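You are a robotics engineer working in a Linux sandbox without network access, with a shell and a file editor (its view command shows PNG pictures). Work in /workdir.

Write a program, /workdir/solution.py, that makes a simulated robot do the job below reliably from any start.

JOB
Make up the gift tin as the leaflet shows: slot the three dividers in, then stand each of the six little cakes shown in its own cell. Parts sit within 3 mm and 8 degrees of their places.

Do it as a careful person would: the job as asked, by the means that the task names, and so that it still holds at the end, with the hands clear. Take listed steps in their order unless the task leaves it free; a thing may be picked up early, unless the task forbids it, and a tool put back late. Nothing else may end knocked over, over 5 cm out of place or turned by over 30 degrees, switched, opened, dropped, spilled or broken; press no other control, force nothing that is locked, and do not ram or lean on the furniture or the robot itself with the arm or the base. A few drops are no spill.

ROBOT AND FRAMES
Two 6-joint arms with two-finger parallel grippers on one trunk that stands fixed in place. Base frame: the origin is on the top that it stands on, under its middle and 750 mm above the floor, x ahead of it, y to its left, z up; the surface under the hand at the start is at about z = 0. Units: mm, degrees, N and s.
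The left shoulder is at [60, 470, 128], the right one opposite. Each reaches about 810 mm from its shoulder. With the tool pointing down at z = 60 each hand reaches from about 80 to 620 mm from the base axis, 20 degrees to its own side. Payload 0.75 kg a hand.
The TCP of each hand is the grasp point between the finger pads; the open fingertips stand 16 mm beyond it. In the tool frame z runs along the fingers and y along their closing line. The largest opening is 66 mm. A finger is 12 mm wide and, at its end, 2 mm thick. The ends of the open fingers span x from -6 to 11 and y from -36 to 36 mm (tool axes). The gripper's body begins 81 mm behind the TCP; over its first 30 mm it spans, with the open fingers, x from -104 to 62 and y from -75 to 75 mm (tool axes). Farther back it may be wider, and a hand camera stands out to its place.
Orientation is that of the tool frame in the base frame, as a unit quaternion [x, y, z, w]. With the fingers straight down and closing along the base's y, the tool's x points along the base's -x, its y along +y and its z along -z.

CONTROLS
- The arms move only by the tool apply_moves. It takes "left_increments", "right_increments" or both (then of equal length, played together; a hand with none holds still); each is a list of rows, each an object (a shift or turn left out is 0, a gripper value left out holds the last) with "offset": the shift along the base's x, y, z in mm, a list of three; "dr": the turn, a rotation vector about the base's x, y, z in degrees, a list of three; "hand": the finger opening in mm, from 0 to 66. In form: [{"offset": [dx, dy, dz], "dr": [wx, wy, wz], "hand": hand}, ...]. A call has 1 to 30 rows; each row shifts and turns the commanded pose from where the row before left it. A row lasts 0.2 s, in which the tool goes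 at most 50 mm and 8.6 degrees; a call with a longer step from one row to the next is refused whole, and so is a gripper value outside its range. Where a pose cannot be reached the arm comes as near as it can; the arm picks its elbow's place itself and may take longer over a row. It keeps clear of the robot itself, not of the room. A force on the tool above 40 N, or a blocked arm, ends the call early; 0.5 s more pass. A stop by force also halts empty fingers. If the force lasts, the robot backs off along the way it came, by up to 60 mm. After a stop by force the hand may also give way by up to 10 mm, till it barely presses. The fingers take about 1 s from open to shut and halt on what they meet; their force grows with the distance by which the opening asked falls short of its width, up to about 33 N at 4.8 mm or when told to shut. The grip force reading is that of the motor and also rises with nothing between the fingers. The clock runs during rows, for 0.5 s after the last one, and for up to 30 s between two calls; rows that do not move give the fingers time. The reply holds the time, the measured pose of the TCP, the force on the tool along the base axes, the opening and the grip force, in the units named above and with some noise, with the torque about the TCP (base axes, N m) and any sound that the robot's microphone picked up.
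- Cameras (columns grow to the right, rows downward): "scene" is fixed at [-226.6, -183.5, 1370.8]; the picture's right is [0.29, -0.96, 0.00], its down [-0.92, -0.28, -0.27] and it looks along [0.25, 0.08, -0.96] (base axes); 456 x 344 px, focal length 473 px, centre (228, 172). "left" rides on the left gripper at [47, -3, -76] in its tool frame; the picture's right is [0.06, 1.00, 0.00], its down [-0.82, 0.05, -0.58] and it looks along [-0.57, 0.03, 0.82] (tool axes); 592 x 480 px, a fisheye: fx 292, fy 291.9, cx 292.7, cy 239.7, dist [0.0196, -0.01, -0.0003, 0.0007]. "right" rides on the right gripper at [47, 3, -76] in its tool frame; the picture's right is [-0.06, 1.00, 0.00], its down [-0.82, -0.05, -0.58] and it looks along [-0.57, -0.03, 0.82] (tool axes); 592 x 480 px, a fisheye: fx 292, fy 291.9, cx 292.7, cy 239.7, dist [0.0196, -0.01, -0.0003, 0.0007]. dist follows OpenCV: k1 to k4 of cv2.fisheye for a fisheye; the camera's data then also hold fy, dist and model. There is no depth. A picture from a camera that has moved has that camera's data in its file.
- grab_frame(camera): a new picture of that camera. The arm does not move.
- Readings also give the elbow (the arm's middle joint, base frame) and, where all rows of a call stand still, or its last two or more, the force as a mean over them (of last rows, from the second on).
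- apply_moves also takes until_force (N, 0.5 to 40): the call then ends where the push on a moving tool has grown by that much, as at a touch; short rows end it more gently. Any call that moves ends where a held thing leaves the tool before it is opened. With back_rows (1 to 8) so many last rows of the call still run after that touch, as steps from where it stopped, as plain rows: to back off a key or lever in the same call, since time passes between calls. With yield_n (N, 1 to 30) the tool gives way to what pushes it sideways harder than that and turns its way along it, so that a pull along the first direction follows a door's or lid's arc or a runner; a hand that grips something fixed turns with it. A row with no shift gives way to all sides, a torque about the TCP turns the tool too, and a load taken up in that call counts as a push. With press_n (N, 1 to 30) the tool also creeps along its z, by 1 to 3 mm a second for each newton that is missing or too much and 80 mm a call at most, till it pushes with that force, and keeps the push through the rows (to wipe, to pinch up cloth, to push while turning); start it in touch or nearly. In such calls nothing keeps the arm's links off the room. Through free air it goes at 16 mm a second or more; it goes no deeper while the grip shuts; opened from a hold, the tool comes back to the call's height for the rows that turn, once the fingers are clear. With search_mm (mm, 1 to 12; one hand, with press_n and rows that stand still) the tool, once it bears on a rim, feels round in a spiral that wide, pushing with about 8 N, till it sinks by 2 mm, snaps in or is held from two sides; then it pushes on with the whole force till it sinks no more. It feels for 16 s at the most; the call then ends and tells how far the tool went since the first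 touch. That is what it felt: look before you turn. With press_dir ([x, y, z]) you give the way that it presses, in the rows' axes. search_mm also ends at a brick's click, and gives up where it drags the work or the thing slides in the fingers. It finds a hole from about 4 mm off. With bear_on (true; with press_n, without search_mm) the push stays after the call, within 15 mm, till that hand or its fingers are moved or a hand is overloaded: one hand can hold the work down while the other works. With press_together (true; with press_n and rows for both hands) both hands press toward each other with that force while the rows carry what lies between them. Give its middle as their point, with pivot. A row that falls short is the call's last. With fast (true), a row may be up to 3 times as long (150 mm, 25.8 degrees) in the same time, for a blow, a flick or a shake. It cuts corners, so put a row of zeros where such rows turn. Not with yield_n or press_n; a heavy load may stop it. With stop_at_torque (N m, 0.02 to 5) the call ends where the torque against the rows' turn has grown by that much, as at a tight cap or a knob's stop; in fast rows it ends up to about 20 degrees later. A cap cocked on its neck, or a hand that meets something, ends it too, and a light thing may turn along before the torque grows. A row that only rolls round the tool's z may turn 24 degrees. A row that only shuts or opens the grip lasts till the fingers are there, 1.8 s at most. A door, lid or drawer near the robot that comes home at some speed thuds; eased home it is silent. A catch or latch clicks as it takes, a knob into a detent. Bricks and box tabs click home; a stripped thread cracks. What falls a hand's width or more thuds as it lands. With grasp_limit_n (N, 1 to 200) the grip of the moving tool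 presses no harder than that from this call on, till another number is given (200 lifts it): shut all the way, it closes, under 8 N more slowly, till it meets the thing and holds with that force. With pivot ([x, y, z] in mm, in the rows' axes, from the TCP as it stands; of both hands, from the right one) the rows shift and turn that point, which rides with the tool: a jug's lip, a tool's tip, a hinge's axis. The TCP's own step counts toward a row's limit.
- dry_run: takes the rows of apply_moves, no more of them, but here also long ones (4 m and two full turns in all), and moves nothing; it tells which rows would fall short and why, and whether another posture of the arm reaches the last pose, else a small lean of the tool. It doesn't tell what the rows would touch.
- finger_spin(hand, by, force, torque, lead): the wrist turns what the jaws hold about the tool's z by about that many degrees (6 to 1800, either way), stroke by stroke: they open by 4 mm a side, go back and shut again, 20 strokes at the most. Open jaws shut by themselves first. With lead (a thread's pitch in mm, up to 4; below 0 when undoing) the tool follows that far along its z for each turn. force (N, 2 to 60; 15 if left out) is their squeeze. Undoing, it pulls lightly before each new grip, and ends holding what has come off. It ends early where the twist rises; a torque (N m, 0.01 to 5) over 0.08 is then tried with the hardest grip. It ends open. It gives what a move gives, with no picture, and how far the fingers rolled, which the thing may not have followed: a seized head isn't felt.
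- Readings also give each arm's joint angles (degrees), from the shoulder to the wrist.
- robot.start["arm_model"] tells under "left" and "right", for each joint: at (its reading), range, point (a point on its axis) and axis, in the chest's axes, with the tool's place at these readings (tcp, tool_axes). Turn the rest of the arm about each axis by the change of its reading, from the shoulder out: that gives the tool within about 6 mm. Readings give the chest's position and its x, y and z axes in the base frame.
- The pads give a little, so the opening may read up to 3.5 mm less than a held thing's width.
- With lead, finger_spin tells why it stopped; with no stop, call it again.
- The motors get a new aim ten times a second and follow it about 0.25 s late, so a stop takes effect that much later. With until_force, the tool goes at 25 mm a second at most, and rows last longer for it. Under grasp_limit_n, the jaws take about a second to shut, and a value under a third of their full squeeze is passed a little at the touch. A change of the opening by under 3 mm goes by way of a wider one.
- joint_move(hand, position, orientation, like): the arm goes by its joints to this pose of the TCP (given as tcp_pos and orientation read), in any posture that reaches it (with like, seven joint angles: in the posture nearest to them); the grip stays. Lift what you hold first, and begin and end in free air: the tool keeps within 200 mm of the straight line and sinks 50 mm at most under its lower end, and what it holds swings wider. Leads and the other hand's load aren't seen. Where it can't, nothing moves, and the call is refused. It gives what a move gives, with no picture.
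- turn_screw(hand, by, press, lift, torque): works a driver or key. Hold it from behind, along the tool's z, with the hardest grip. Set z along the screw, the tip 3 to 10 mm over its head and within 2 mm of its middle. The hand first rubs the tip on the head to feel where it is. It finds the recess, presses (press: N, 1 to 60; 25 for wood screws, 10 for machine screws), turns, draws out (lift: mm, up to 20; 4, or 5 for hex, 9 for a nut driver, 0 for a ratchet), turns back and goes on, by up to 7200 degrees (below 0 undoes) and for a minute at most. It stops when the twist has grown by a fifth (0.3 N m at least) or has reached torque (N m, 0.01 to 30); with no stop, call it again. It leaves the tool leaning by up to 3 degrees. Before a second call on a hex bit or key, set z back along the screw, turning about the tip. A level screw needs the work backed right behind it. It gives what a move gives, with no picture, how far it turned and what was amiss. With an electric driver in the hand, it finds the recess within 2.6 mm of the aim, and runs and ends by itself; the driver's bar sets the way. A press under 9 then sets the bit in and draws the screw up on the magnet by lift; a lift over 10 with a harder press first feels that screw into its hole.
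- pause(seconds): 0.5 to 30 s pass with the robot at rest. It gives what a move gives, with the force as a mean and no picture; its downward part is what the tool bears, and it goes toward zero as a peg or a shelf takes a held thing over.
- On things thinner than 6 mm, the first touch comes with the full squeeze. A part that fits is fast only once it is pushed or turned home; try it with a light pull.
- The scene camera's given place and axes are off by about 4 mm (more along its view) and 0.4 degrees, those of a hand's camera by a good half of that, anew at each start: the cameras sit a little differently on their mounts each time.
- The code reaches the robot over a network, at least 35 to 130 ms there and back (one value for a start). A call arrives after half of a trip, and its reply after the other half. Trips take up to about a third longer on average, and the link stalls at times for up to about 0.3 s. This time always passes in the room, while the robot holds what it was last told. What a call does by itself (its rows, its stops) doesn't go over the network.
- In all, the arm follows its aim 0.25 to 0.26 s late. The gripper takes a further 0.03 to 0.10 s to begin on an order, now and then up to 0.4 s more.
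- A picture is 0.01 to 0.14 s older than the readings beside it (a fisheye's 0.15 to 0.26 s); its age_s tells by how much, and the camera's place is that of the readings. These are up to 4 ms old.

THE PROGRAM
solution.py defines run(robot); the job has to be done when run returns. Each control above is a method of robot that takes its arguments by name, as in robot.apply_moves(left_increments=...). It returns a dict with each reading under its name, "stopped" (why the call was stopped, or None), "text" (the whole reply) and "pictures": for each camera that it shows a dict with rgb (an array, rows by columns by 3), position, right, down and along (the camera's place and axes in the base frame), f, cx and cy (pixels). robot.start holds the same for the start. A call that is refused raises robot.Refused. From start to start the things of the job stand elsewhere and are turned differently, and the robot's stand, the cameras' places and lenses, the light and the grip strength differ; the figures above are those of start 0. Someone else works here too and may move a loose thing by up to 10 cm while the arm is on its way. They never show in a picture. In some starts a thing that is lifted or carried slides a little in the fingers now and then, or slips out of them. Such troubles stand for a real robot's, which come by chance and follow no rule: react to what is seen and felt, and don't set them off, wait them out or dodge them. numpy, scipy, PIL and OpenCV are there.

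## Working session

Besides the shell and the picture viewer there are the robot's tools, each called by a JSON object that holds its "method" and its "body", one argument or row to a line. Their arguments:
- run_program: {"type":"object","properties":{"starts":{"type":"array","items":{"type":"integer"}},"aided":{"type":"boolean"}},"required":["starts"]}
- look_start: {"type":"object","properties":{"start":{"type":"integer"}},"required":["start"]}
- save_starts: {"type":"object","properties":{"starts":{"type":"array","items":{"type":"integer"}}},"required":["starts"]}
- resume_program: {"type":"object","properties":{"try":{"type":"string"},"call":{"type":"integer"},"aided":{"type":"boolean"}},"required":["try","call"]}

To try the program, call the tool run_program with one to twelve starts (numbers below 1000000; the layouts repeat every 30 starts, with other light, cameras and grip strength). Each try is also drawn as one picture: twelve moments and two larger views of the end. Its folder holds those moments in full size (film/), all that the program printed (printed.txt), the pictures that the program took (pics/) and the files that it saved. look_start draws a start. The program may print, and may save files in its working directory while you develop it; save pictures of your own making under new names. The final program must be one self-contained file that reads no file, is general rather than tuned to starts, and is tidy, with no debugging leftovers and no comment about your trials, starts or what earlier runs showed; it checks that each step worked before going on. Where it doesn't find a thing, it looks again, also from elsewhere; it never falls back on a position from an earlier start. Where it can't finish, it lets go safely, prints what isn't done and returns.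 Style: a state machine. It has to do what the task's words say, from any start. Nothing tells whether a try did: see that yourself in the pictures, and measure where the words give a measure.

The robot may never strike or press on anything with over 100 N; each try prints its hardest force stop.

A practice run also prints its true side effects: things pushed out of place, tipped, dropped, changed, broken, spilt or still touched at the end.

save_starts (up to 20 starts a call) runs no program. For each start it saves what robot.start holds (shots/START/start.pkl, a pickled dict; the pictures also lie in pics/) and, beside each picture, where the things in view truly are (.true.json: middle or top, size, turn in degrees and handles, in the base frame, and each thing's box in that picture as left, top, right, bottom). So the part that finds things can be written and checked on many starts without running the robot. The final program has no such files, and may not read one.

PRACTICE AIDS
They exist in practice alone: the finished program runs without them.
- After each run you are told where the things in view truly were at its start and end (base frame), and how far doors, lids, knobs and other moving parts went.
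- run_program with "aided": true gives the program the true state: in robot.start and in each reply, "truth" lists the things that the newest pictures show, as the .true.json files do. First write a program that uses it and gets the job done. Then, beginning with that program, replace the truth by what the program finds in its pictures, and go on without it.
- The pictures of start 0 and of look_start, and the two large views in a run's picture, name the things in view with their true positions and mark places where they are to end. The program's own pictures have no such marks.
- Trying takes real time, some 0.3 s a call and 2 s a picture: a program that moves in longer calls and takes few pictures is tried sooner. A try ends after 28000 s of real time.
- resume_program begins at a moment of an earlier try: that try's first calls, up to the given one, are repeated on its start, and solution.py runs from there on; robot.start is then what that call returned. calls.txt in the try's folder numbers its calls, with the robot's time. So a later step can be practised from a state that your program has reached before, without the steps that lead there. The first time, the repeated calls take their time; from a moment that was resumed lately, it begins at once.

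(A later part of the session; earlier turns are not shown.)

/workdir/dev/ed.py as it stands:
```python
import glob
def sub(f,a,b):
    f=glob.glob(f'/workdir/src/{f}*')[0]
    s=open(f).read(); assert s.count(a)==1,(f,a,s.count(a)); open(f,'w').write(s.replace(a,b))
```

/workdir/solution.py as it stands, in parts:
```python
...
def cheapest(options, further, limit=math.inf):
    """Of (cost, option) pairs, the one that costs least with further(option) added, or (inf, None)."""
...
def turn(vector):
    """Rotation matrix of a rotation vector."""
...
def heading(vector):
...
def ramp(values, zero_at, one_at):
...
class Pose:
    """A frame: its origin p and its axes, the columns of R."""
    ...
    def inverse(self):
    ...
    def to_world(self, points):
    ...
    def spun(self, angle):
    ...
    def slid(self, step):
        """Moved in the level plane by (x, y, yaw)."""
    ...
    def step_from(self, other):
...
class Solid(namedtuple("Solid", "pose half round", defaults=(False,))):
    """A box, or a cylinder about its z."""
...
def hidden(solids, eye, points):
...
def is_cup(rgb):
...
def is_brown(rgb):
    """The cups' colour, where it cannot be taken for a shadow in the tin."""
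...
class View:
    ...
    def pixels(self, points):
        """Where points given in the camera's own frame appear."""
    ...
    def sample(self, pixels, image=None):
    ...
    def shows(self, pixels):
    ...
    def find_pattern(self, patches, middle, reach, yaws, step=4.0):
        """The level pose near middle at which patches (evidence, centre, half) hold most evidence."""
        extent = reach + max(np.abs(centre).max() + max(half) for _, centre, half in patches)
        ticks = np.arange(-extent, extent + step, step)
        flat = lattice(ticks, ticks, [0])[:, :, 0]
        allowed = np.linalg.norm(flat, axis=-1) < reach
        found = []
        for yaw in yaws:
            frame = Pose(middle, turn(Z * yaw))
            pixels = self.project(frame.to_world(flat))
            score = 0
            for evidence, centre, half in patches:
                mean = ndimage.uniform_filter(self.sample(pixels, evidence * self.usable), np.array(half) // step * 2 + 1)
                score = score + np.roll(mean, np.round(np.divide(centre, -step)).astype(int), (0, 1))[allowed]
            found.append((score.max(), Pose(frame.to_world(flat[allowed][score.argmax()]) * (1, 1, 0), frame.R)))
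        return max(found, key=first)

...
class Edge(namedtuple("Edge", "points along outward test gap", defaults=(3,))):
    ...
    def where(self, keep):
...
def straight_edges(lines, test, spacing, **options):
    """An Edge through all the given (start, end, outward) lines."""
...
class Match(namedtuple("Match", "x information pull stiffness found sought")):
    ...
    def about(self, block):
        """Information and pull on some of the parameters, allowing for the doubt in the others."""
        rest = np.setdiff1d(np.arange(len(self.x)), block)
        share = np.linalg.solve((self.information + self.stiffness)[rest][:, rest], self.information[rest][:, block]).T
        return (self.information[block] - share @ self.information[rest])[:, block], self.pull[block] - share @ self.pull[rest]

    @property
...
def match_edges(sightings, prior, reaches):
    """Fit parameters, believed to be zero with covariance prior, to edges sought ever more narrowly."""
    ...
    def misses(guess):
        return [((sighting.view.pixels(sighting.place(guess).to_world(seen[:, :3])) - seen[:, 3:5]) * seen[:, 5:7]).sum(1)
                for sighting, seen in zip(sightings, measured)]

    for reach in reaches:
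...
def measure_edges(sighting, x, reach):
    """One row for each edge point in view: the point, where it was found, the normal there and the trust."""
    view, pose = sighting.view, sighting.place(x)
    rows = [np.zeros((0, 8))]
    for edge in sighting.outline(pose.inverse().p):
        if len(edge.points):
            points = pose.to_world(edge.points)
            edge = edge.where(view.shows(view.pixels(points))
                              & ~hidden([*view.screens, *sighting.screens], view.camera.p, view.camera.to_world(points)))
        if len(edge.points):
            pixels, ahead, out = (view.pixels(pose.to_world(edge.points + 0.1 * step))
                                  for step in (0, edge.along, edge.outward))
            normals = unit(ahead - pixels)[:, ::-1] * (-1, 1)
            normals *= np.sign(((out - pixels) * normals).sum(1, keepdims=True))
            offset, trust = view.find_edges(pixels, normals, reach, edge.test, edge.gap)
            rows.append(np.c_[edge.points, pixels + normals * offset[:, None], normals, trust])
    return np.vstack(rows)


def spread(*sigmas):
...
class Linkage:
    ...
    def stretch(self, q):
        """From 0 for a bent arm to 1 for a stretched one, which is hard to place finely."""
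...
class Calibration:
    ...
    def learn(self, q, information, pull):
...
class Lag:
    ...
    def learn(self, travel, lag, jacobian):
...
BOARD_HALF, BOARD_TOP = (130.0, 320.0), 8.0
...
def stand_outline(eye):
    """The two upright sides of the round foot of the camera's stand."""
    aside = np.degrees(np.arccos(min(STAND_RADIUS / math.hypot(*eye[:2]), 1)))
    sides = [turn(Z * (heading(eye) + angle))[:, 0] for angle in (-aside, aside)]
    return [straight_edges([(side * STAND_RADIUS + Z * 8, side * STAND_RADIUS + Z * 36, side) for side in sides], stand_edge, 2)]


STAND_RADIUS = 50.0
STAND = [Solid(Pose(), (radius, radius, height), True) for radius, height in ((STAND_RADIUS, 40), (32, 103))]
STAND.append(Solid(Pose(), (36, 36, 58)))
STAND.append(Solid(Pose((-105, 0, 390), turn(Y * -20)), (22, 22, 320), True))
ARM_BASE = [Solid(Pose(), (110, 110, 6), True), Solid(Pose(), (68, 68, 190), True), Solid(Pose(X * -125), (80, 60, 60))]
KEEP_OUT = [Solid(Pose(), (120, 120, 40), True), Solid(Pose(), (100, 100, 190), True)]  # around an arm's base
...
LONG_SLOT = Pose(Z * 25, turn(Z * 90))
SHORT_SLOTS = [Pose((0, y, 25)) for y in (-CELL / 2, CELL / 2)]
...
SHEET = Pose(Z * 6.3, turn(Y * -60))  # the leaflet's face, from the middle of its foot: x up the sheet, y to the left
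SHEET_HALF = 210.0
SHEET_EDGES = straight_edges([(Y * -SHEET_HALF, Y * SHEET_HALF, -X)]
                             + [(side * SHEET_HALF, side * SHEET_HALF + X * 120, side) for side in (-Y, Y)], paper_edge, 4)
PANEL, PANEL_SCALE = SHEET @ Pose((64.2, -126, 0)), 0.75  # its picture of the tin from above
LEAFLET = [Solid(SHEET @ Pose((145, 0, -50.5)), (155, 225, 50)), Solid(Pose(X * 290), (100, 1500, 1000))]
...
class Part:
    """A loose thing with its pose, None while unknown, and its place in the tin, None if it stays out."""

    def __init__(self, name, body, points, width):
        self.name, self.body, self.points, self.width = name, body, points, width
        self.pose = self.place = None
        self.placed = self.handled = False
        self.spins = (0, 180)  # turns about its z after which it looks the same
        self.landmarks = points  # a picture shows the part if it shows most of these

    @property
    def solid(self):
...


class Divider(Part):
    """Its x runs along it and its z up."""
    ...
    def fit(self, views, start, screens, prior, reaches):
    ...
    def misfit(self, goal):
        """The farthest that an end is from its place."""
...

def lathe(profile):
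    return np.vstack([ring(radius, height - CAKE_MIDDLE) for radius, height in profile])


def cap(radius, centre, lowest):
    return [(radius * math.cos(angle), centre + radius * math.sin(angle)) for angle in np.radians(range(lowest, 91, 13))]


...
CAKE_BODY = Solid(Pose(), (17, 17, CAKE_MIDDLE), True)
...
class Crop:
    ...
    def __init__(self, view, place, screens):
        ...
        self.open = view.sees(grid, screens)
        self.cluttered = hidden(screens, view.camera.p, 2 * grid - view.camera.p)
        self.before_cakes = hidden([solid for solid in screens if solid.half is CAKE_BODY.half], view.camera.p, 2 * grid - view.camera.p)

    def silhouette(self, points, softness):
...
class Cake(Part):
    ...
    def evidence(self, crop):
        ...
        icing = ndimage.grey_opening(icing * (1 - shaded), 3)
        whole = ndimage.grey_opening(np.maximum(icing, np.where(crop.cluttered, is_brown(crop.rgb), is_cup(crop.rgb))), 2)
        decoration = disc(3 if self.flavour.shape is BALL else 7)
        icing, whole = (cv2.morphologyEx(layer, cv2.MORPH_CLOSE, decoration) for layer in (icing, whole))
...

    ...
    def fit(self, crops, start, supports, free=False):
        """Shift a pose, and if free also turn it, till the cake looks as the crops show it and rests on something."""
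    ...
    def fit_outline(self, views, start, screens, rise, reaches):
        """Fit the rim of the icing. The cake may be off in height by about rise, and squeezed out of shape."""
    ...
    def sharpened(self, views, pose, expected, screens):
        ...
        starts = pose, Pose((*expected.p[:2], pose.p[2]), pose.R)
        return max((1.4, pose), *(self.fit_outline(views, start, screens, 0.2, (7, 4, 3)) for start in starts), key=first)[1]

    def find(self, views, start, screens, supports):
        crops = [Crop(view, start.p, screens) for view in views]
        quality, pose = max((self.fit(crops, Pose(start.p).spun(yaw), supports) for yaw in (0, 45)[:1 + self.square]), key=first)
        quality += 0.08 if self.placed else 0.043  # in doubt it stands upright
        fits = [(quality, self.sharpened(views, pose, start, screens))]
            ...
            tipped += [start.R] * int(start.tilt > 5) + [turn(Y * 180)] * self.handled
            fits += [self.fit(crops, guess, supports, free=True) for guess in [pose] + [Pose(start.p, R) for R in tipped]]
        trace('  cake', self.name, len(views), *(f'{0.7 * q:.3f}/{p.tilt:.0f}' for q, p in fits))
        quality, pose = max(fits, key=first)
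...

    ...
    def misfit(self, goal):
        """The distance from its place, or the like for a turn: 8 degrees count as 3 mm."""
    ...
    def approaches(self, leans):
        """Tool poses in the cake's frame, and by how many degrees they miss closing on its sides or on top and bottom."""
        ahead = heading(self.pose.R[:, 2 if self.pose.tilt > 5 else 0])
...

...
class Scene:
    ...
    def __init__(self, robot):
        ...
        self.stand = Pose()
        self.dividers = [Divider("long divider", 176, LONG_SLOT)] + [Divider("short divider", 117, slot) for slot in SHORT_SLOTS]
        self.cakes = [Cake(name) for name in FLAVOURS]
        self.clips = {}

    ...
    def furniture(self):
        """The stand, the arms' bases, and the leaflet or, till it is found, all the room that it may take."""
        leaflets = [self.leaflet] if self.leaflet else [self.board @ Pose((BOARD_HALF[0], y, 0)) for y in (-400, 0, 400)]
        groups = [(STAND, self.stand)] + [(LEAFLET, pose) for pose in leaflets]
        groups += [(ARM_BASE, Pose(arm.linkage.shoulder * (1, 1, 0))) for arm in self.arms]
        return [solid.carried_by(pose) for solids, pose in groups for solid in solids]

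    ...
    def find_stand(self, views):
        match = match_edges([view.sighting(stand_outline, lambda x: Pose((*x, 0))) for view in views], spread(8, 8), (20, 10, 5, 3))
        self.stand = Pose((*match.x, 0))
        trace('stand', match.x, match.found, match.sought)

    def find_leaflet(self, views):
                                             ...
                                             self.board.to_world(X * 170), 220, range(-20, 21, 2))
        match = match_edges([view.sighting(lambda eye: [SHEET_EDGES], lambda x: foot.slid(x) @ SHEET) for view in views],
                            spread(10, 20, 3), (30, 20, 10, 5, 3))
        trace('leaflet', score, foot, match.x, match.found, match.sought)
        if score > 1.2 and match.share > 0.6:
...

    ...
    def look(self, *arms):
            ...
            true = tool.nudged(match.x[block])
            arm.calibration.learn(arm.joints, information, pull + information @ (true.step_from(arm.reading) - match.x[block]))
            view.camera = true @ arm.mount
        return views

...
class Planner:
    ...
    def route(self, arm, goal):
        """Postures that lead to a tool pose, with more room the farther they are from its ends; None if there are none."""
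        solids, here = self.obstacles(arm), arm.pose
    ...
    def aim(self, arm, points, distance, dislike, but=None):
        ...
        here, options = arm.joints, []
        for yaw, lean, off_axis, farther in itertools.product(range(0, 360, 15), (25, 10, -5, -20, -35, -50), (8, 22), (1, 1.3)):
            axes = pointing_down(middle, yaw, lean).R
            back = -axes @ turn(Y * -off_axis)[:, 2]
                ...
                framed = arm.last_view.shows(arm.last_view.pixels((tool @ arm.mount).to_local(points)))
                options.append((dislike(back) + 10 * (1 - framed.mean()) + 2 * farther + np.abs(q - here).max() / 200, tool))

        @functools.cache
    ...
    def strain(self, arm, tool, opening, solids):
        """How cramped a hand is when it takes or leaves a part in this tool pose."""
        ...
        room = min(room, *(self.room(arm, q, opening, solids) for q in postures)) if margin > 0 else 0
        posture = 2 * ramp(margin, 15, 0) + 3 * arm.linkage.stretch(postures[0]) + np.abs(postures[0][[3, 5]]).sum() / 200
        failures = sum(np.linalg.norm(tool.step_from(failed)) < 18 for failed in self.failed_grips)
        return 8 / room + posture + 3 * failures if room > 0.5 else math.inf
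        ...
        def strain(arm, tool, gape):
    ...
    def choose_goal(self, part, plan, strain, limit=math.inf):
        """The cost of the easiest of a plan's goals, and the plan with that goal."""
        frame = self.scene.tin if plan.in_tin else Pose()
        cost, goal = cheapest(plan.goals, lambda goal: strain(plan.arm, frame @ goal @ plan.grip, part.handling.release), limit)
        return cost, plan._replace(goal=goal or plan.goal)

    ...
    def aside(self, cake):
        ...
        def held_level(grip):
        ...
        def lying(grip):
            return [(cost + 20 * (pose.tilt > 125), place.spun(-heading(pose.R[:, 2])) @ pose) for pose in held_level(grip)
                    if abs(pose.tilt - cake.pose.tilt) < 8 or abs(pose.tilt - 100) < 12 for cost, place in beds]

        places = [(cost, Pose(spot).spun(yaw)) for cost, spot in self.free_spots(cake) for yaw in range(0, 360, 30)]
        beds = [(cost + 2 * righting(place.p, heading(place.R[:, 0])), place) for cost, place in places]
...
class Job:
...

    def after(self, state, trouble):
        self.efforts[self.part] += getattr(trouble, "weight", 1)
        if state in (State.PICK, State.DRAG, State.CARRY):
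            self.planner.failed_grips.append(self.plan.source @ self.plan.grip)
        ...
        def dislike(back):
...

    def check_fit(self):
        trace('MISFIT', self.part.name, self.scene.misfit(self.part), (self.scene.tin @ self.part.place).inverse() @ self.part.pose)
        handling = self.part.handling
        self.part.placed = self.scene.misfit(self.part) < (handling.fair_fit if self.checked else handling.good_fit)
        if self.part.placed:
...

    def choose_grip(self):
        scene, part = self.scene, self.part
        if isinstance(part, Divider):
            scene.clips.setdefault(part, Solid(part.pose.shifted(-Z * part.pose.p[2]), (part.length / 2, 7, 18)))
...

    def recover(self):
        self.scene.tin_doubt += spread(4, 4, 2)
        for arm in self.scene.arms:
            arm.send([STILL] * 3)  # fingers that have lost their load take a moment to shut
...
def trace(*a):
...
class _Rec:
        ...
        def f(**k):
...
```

{"method": "run_program", "body": {
  "starts": [21,9],
  "aided": true
}}

```text
start 21: the program ran to its end; ended at 839 s after 371 calls; force stops 0; side effects: none; picture: runs/043_start21/film.png
truly, at the start (base frame, mm): long divider middle [290.0, 170.0, 21.0], turned -180.0 degrees; short divider middle [290.0, 220.0, 21.0], turned -180.0 degrees; short divider middle [290.0, 270.0, 21.0], turned -180.0 degrees; pink fondant cake middle [128.0, -4.0, 16.0], turned 126.0 degrees; chocolate truffle middle [290.0, -140.0, 25.0], turned 81.0 degrees; green macaron middle [362.0, -206.0, 23.0], turned 81.0 degrees; lemon fondant cake middle [362.0, -272.0, 24.0], turned 90.0 degrees; raspberry dome middle [149.0, -169.0, 20.0], turned -96.0 degrees; coconut ball middle [311.0,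 -202.0, 25.0], turned 8.0 degrees; apricot dome middle [362.0, -140.0, 24.0], turned 72.0 degrees; gift tin middle [290.0, 5.0, 22.0], turned -90.0 degrees; purple macaron middle [218.0, -140.0, 23.0], turned 90.0 degrees; blue pastry board middle [290.0, 5.0, 9.0], turned -90.0 degrees; gift tin leaflet middle [556.0, 35.0, 133.0], turned -95.0 degrees
truly, at the end (base frame, mm): long divider middle [290.0, 5.0, 25.0], turned 90.0 degrees; short divider middle [290.0, -24.0, 25.0], turned -180.0 degrees; short divider middle [290.0, 35.0, 25.0], turned -180.0 degrees; pink fondant cake middle [318.0, 65.0, 28.0], turned -92.0 degrees; chocolate truffle middle [319.0, 7.0, 29.0], turned -25.0 degrees; green macaron middle [319.0, -53.0, 27.0], turned 6.0 degrees; lemon fondant cake middle [260.0, 65.0, 28.0], turned 91.0 degrees; raspberry dome middle [260.0, 7.0, 28.0], turned -137.0 degrees; coconut ball middle [260.0, -52.0, 29.0], turned -78.0 degrees; apricot dome middle [362.0, -140.0, 24.0], turned 72.0 degrees; purple macaron middle [218.0, -140.0, 23.0], turned 90.0 degrees
The gift tin is made up.

start 9: the program ran to its end; ended at 894 s after 385 calls; force stops 0; side effects: none; picture: runs/043_start9/film.png
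truly, at the start (base frame, mm): long divider middle [190.0, 170.0, 21.0], turned -180.0 degrees; short divider middle [190.0, 220.0, 21.0], turned -180.0 degrees; short divider middle [190.0, 270.0, 21.0], turned -180.0 degrees; pink fondant cake middle [-45.0, -163.0, 16.0], turned 149.0 degrees; chocolate truffle middle [44.0, -99.0, 20.0], turned -61.0 degrees; green macaron middle [276.0, -196.0, 23.0], turned 107.0 degrees; lemon fondant cake middle [262.0, -272.0, 24.0], turned 90.0 degrees; raspberry dome middle [207.0, -200.0, 24.0], turned 82.0 degrees; coconut ball middle [173.0, -125.0, 25.0], turned -138.0 degrees; apricot dome middle [262.0, -140.0, 24.0], turned 72.0 degrees; gift tin leaflet middle [456.0, -19.0, 133.0], turned -91.0 degrees; gift tin middle [190.0, 5.0, 22.0], turned -90.0 degrees; blue pastry board middle [190.0, 5.0, 9.0], turned -90.0 degrees; purple macaron middle [118.0, -140.0, 23.0], turned 90.0 degrees
truly, at the end (base frame, mm): long divider middle [192.0, 2.0, 25.0], turned 90.0 degrees; short divider middle [192.0, -28.0, 25.0], turned -180.0 degrees; short divider middle [192.0, 32.0, 25.0], turned -180.0 degrees; pink fondant cake middle [220.0, 61.0, 28.0], turned 91.0 degrees; chocolate truffle middle [221.0, 2.0, 29.0], turned 18.0 degrees; green macaron middle [222.0, -55.0, 27.0], turned 2.0 degrees; lemon fondant cake middle [162.0, 60.0, 28.0], turned 91.0 degrees; raspberry dome middle [163.0, 2.0, 28.0], turned 67.0 degrees; coconut ball middle [163.0, -55.0, 29.0], turned -101.0 degrees; apricot dome middle [262.0, -140.0, 24.0], turned 72.0 degrees; purple macaron middle [118.0, -140.0, 23.0], turned 90.0 degrees
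truly, parts that move: light switch rocker turns from -7 (shut) to 7 (open) degrees: 7 at the start, 7 to 7 on the way, 7 at the end
carry: right arm: stopped in row 8 (right hand): the held thing left the tool; the commanded pose is now the measured one
The gift tin is made up.
```

```bash
cd /workdir/dev && cat > e.py <<'E'
from ed import sub
sub('20','''                mean = ndimage.uniform_filter(self.sample(pixels, evidence * self.usable), np.array(half) // step * 2 + 1)
''','''                size = np.array(half) // step * 2 + 1
                mean = ndimage.uniform_filter(self.sample(pixels, evidence * self.usable), size)
''')
sub('20','''        return (self.information[block] - share @ self.information[rest])[:, block], self.pull[block] - share @ self.pull[rest]
''','''        information = self.information[block] - share @ self.information[rest]
        return information[:, block], self.pull[block] - share @ self.pull[rest]
''')
sub('20','''        return [((sighting.view.pixels(sighting.place(guess).to_world(seen[:, :3])) - seen[:, 3:5]) * seen[:, 5:7]).sum(1)
                for sighting, seen in zip(sightings, measured)]
''','''        return [((view.pixels(place(guess).to_world(seen[:, :3])) - seen[:, 3:5]) * seen[:, 5:7]).sum(1)
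                for (view, _, place, _), seen in zip(sightings, measured)]
''')
sub('20','''    rows = [np.zeros((0, 8))]
''','''    screens = [*view.screens, *sighting.screens]
    rows = [np.zeros((0, 8))]
''')
sub('20','''            edge = edge.where(view.shows(view.pixels(points))
                              & ~hidden([*view.screens, *sighting.screens], view.camera.p, view.camera.to_world(points)))
''','''            covered = hidden(screens, view.camera.p, view.camera.to_world(points))
            edge = edge.where(view.shows(view.pixels(points)) & ~covered)
''')
sub('40','''    return [straight_edges([(side * STAND_RADIUS + Z * 8, side * STAND_RADIUS + Z * 36, side) for side in sides], stand_edge, 2)]
''','''    lines = [(side * STAND_RADIUS + Z * 8, side * STAND_RADIUS + Z * 36, side) for side in sides]
    return [straight_edges(lines, stand_edge, 2)]
''')
sub('40','''SHEET_EDGES = straight_edges([(Y * -SHEET_HALF, Y * SHEET_HALF, -X)]
                             + [(side * SHEET_HALF, side * SHEET_HALF + X * 120, side) for side in (-Y, Y)], paper_edge, 4)
''','''SHEET_SIDES = [(side * SHEET_HALF, side * SHEET_HALF + X * 120, side) for side in (-Y, Y)]
SHEET_EDGES = straight_edges([(Y * -SHEET_HALF, Y * SHEET_HALF, -X)] + SHEET_SIDES, paper_edge, 4)
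''')
sub('40','''STAND = [Solid(Pose(), (radius, radius, height), True) for radius, height in ((STAND_RADIUS, 40), (32, 103))]
STAND.append(Solid(Pose(), (36, 36, 58)))
STAND.append(Solid(Pose((-105, 0, 390), turn(Y * -20)), (22, 22, 320), True))
''','''STAND = [Solid(Pose(), (STAND_RADIUS, STAND_RADIUS, 40), True), Solid(Pose(), (32, 32, 103), True),
         Solid(Pose(), (36, 36, 58)), Solid(Pose((-105, 0, 390), turn(Y * -20)), (22, 22, 320), True)]
''')
sub('45','''def lathe(profile):
''','''def lathe(profile):
    """Points all round a cake, from the (radius, height) pairs of its side."""
''')
sub('45','''    return [(radius * math.cos(angle), centre + radius * math.sin(angle)) for angle in np.radians(range(lowest, 91, 13))]
''','''    """The side of a sphere, from the lowest latitude up."""
    latitudes = np.radians(range(lowest, 91, 13))
    return list(zip(radius * np.cos(latitudes), centre + radius * np.sin(latitudes)))
''')
sub('45','''        self.cluttered = hidden(screens, view.camera.p, 2 * grid - view.camera.p)
        self.before_cakes = hidden([solid for solid in screens if solid.half is CAKE_BODY.half], view.camera.p, 2 * grid - view.camera.p)
''','''        beyond = 2 * grid - view.camera.p
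        self.cluttered = hidden(screens, view.camera.p, beyond)
        self.before_cakes = hidden([solid for solid in screens if solid.half is CAKE_BODY.half], view.camera.p, beyond)
''')
sub('45','''        whole = ndimage.grey_opening(np.maximum(icing, np.where(crop.cluttered, is_brown(crop.rgb), is_cup(crop.rgb))), 2)
''','''        cup = np.where(crop.cluttered, is_brown(crop.rgb), is_cup(crop.rgb))
        whole = ndimage.grey_opening(np.maximum(icing, cup), 2)
''')
sub('45','''        return max((1.4, pose), *(self.fit_outline(views, start, screens, 0.2, (7, 4, 3)) for start in starts), key=first)[1]
''','''        fits = [self.fit_outline(views, start, screens, 0.2, (7, 4, 3)) for start in starts]
        return max((1.4, pose), *fits, key=first)[1]
''')
sub('45','''        quality, pose = max((self.fit(crops, Pose(start.p).spun(yaw), supports) for yaw in (0, 45)[:1 + self.square]), key=first)
''','''        upright = [Pose(start.p).spun(yaw) for yaw in ((0, 45) if self.square else (0,))]
        quality, pose = max((self.fit(crops, guess, supports) for guess in upright), key=first)
''')
sub('45','''            fits += [self.fit(crops, guess, supports, free=True) for guess in [pose] + [Pose(start.p, R) for R in tipped]]
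''','''            guesses = [pose] + [Pose(start.p, axes) for axes in tipped]
            fits += [self.fit(crops, guess, supports, free=True) for guess in guesses]
''')
sub('45','''"""Tool poses in the cake's frame, and by how many degrees they miss closing on its sides or on top and bottom."""''','''"""Tool poses in the cake's frame, and by what angle they miss closing on its sides or on top and bottom."""''')
sub('50','''        self.dividers = [Divider("long divider", 176, LONG_SLOT)] + [Divider("short divider", 117, slot) for slot in SHORT_SLOTS]
''','''        self.dividers = [Divider("long divider", 176, LONG_SLOT),
                         *(Divider("short divider", 117, slot) for slot in SHORT_SLOTS)]
''')
sub('50','''        leaflets = [self.leaflet] if self.leaflet else [self.board @ Pose((BOARD_HALF[0], y, 0)) for y in (-400, 0, 400)]
        groups = [(STAND, self.stand)] + [(LEAFLET, pose) for pose in leaflets]
''','''        behind_board = [self.board @ Pose((BOARD_HALF[0], y, 0)) for y in (-400, 0, 400)]
        leaflets = [self.leaflet] if self.leaflet else behind_board
        groups = [(STAND, self.stand)] + [(LEAFLET, pose) for pose in leaflets]
''')
sub('50','''        match = match_edges([view.sighting(stand_outline, lambda x: Pose((*x, 0))) for view in views], spread(8, 8), (20, 10, 5, 3))
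''','''        sightings = [view.sighting(stand_outline, lambda x: Pose((*x, 0))) for view in views]
        match = match_edges(sightings, spread(8, 8), (20, 10, 5, 3))
''')
sub('50','''        match = match_edges([view.sighting(lambda eye: [SHEET_EDGES], lambda x: foot.slid(x) @ SHEET) for view in views],
                            spread(10, 20, 3), (30, 20, 10, 5, 3))
''','''        sightings = [view.sighting(lambda eye: [SHEET_EDGES], lambda x: foot.slid(x) @ SHEET) for view in views]
        match = match_edges(sightings, spread(10, 20, 3), (30, 20, 10, 5, 3))
''')
sub('50','''            arm.calibration.learn(arm.joints, information, pull + information @ (true.step_from(arm.reading) - match.x[block]))
''','''            expected_error = true.step_from(arm.reading) - match.x[block]
            arm.calibration.learn(arm.joints, information, pull + information @ expected_error)
''')
sub('60','''"""Postures that lead to a tool pose, with more room the farther they are from its ends; None if there are none."""''','''"""Postures that lead to a tool pose, with more room the farther they are from the way's ends; or None."""''')
sub('60','''        for yaw, lean, off_axis, farther in itertools.product(range(0, 360, 15), (25, 10, -5, -20, -35, -50), (8, 22), (1, 1.3)):
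''','''        yaws, leans = range(0, 360, 15), range(25, -51, -15)
        for yaw, lean, off_axis, farther in itertools.product(yaws, leans, (8, 22), (1, 1.3)):
''')
sub('60','''                options.append((dislike(back) + 10 * (1 - framed.mean()) + 2 * farther + np.abs(q - here).max() / 200, tool))
''','''                way = np.abs(q - here).max()
                options.append((dislike(back) + 10 * (1 - framed.mean()) + 2 * farther + way / 200, tool))
''')
sub('60','''        posture = 2 * ramp(margin, 15, 0) + 3 * arm.linkage.stretch(postures[0]) + np.abs(postures[0][[3, 5]]).sum() / 200
''','''        roll = np.abs(postures[0][[3, 5]]).sum()
        posture = 2 * ramp(margin, 15, 0) + 3 * arm.linkage.stretch(postures[0]) + roll / 200
''')
sub('60','''        frame = self.scene.tin if plan.in_tin else Pose()
        cost, goal = cheapest(plan.goals, lambda goal: strain(plan.arm, frame @ goal @ plan.grip, part.handling.release), limit)
''','''        frame, gape = self.scene.tin if plan.in_tin else Pose(), part.handling.release
        cost, goal = cheapest(plan.goals, lambda goal: strain(plan.arm, frame @ goal @ plan.grip, gape), limit)
''')
sub('60','''            return [(cost + 20 * (pose.tilt > 125), place.spun(-heading(pose.R[:, 2])) @ pose) for pose in held_level(grip)
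                    if abs(pose.tilt - cake.pose.tilt) < 8 or abs(pose.tilt - 100) < 12 for cost, place in beds]
''','''            return [(cost + 20 * (pose.tilt > 125), place.spun(-heading(pose.R[:, 2])) @ pose)
                    for pose in held_level(grip) if abs(pose.tilt - cake.pose.tilt) < 8 or abs(pose.tilt - 100) < 12
                    for cost, place in beds]
''')
sub('45','''    """A loose thing with its pose, None while unknown, and its place in the tin, None if it stays out."""
''','''    """A loose thing with its pose, None while unknown, and its place in the tin, None if it stays out.

    The methods that seek it in pictures return a quality and a pose; the pose counts if the quality is over 1.
    """
''')
sub('70','''    def check_fit(self):
        trace('MISFIT', self.part.name, self.scene.misfit(self.part), (self.scene.tin @ self.part.place).inverse() @ self.part.pose)
''','''    def check_fit(self):
        """The part is done if it was just seen in its place; otherwise it is taken, or taken again."""
        trace('MISFIT', self.part.name, self.scene.misfit(self.part), (self.scene.tin @ self.part.place).inverse() @ self.part.pose)
''')
sub('70','''    def after(self, state, trouble):
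''','''    def after(self, state, trouble):
        """The state that follows when one has failed."""
''')
sub('70','''    def recover(self):
''','''    def recover(self):
        """Carry on with a part that is still held; otherwise clear the hands and look for it."""
''')
sub('70','''    def choose_grip(self):
''','''    def choose_grip(self):
        """A cake that cannot go straight to its cell is first set aside, or dragged to where it can be taken."""
''')
E
python e.py && cd .. && cat > dev/final.sh <<'E'
cd /workdir; cat src/[1-9]*.py | grep -v "trace(" > solution.py; python -c "import solution"; rm -rf __pycache__
E
sh dev/final.sh; wc -l solution.py; awk 'length>120' solution.py; python -m pyflakes solution.py 2>&1 | head; python -m pycodestyle --max-line-length=120 solution.py 2>&1 | head; grep -n "#" solution.py | grep -v "# ----"; grep -n "open(\|pickle\|truth\|print(" solution.py
```

```text
2083 solution.py
python3.13: No module named pyflakes
python3.13: No module named pycodestyle
142:        if self.round:  # as a box that faces the eye
177:BOARD_RGB = np.array([120.0, 155.0, 175.0])  # pictures are balanced so that the board has this colour
315:        self.screens = []  # the other arm, where it was when the picture was taken
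413:# outline(eye) lists a thing's edges as seen from eye, place(x) is its pose in the camera's frame
414:# for parameters x, and screens are the solids that may hide it.
485:TIP = np.array([3.1, 0.0, 16.0])  # middle between the fingertips, tool frame
487:# Corners of one finger in the tool frame; y counts from the face of its tip.
496:# Finger rail, small camera, large camera and wrist.
547:        self.limits[2, 0] = self.kink + 17  # short of a stretched elbow
548:        self.limits[4, 0] = 14  # short of a straight wrist
675:        self.sign = np.sign(self.linkage.shoulder[1])  # of y on its side
681:        self.held = self.grip = None  # the part in the fingers, and the tool's pose in that part's frame
832:TIN_FLOOR, TIN_RIM = 13.0, 36.0  # heights over the table
892:KEEP_OUT = [Solid(Pose(), (120, 120, 40), True), Solid(Pose(), (100, 100, 190), True)]  # around an arm's base
893:# The table, a shelf above it, and walls that may stand right beside the arms' bases.
898:PERCH = Solid(Pose(), (*np.add(TIN_RIM_HALF, 8), 37.5))  # the tops of all walls and dividers, as one
904:# Places in the tin, in the leaflet's order: the long divider, the short ones, the far row, the near row.
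909:SHEET = Pose(Z * 6.3, turn(Y * -60))  # the leaflet's face, from the middle of its foot: x up the sheet, y to the left
913:PANEL, PANEL_SCALE = SHEET @ Pose((64.2, -126, 0)), 0.75  # its picture of the tin from above
919:# The fingers come with one of the gapes beyond the part's width, shut with a force in N, and let go by a gape again.
920:# They are sure to have the part if they stay farther apart than felt. A part is set anew unless its misfit is
921:# under good_fit, or in the final check under fair_fit.
935:        self.spins = (0, 180)  # turns about its z after which it looks the same
936:        self.landmarks = points  # a picture shows the part if it shows most of these
1016:CAKE_MIDDLE = 16.0  # a cake's origin, over its bottom
1026:# Colours are (log red/green, log blue/green): as printed on the leaflet, and as iced, with its leeway.
1077:        self.pale = math.hypot(*self.flavour.colour) < 0.1  # in the shade it looks like the tin's lining
1103:        if self.flavour.shape is MACARON:  # with the filling between its shells
1113:        if self.square:  # its flat top may mirror the lamp
1117:        foreign = crop.before_cakes * np.maximum(whole - icing, 0)  # other cakes are brown too, and other things dark
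1185:        quality += 0.08 if self.placed else 0.043  # in doubt it stands upright
1193:        if self.pale and pose.tilt < 130:  # other pale patches have no round rim
1200:        if angle_between(sight, -Z) > 56:  # a low view tells little of the distance
1462:# grip is the tool's pose in the part's frame. The part is carried or dragged from source to goal, the best of
1463:# the (cost, pose) pairs in goals. These are in the tin's frame if in_tin.
1466:HOVER = 32.0  # how far back along the fingers the hand stops before and after a grip
1487:        self.failed_grips = []  # tool poses
1722:    PATIENCE = 18  # tries and troubles with one part
1879:                self.plan = self.planner.into(part, scene.dividers[2].place)  # the other arm takes it on from there
1957:            if attempt:  # half a correction, or the hand may swing to and fro
2037:            arm.send([STILL] * 3)  # fingers that have lost their load take a moment to shut
2038:            if clearance(STAND, arm.reading.to_world(finger_skin(arm.opening))) < 12:  # the robot allows no other way
1739:                print(f"{state.name.lower()}: {trouble}")
1742:        print("Not done: " + ", ".join(undone) if undone else "The gift tin is made up.")
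```

```bash
cd /workdir && cat > dev/lint.py <<'E'
import ast,builtins,collections,symtable,re
src=open('/workdir/solution.py').read();tree=ast.parse(src)
loads=collections.Counter(n.id for n in ast.walk(tree) if isinstance(n,ast.Name) and isinstance(n.ctx,ast.Load))
attrs=collections.Counter(n.attr for n in ast.walk(tree) if isinstance(n,ast.Attribute) and isinstance(n.ctx,ast.Load))
top=symtable.symtable(src,'s','exec');G={s.get_name() for s in top.get_symbols() if s.is_assigned() or s.is_imported()}
print('unused globals',[g for g in G if not loads[g]])
def walk(t):
    for s in t.get_symbols():
        if s.is_global() and s.get_name() not in G and not hasattr(builtins,s.get_name()): print('undefined',t.get_name(),s.get_name())
    for c in t.get_children(): walk(c)
walk(top)
for c in ast.walk(tree):
    if isinstance(c,ast.ClassDef):
        print(c.name,[f.name for f in c.body if isinstance(f,ast.FunctionDef) and not attrs[f.name] and not f.name.startswith('__')] or '',end='; ')
    if isinstance(c,ast.FunctionDef):
        L={n.id for n in ast.walk(c) if isinstance(n,ast.Name) and isinstance(n.ctx,ast.Load)}
        S={n.id for n in ast.walk(c) if isinstance(n,ast.Name) and isinstance(n.ctx,ast.Store)}|{a.arg for a in c.args.args}
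        if S-L-{'_','self'}: print('\nunused in',c.name,S-L-{'_','self'},end='')
print('\nattrs never read',{n.attr for n in ast.walk(tree) if isinstance(n,ast.Attribute) and isinstance(n.ctx,ast.Store) and not attrs[n.attr]})
print('blank runs',len(re.findall(r'\n\n\n\n',src)),'trailing',len(re.findall(r' +\n',src)))
E
python dev/lint.py; cp solution.py dev/final_v1.py; md5sum solution.py
```

```text
unused globals ['run']
Pose ; Solid ; View ; Edge ; Match ; Trouble ; Blocked ; Lost ; TinMoved ; Linkage ; Calibration ; Lag ; Arm ; Part ; Divider ; Crop ; Cake ; Scene ; Planner ; State ; Job ['prepare', 'survey', 'read_leaflet', 'next_part', 'check_fit', 'choose_grip', 'pick', 'drag', 'slot_in', 'final_check', 'recover', 'give_up', 'finish']; 
unused in find {'supports'}
unused in track {'supports'}
unused in aim {'cost'}
attrs never read set()
blank runs 0 trailing 0
49c87eb4c146655c4410110ed175deaf  solution.py
```

```bash
cd /workdir/dev && cat > e.py <<'E'
from ed import sub
sub('60','cost, tool = cheapest(options, hindrance)','_, tool = cheapest(options, hindrance)')
sub('60',"middle, float(cost), tool","middle, tool")
E
python e.py && cd .. && sh dev/final.sh && cp solution.py dev/final_v1.py && md5sum solution.py
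```

```text
11e0884aaa04ae3eb93c87ee0e3ed7b5  solution.py
```

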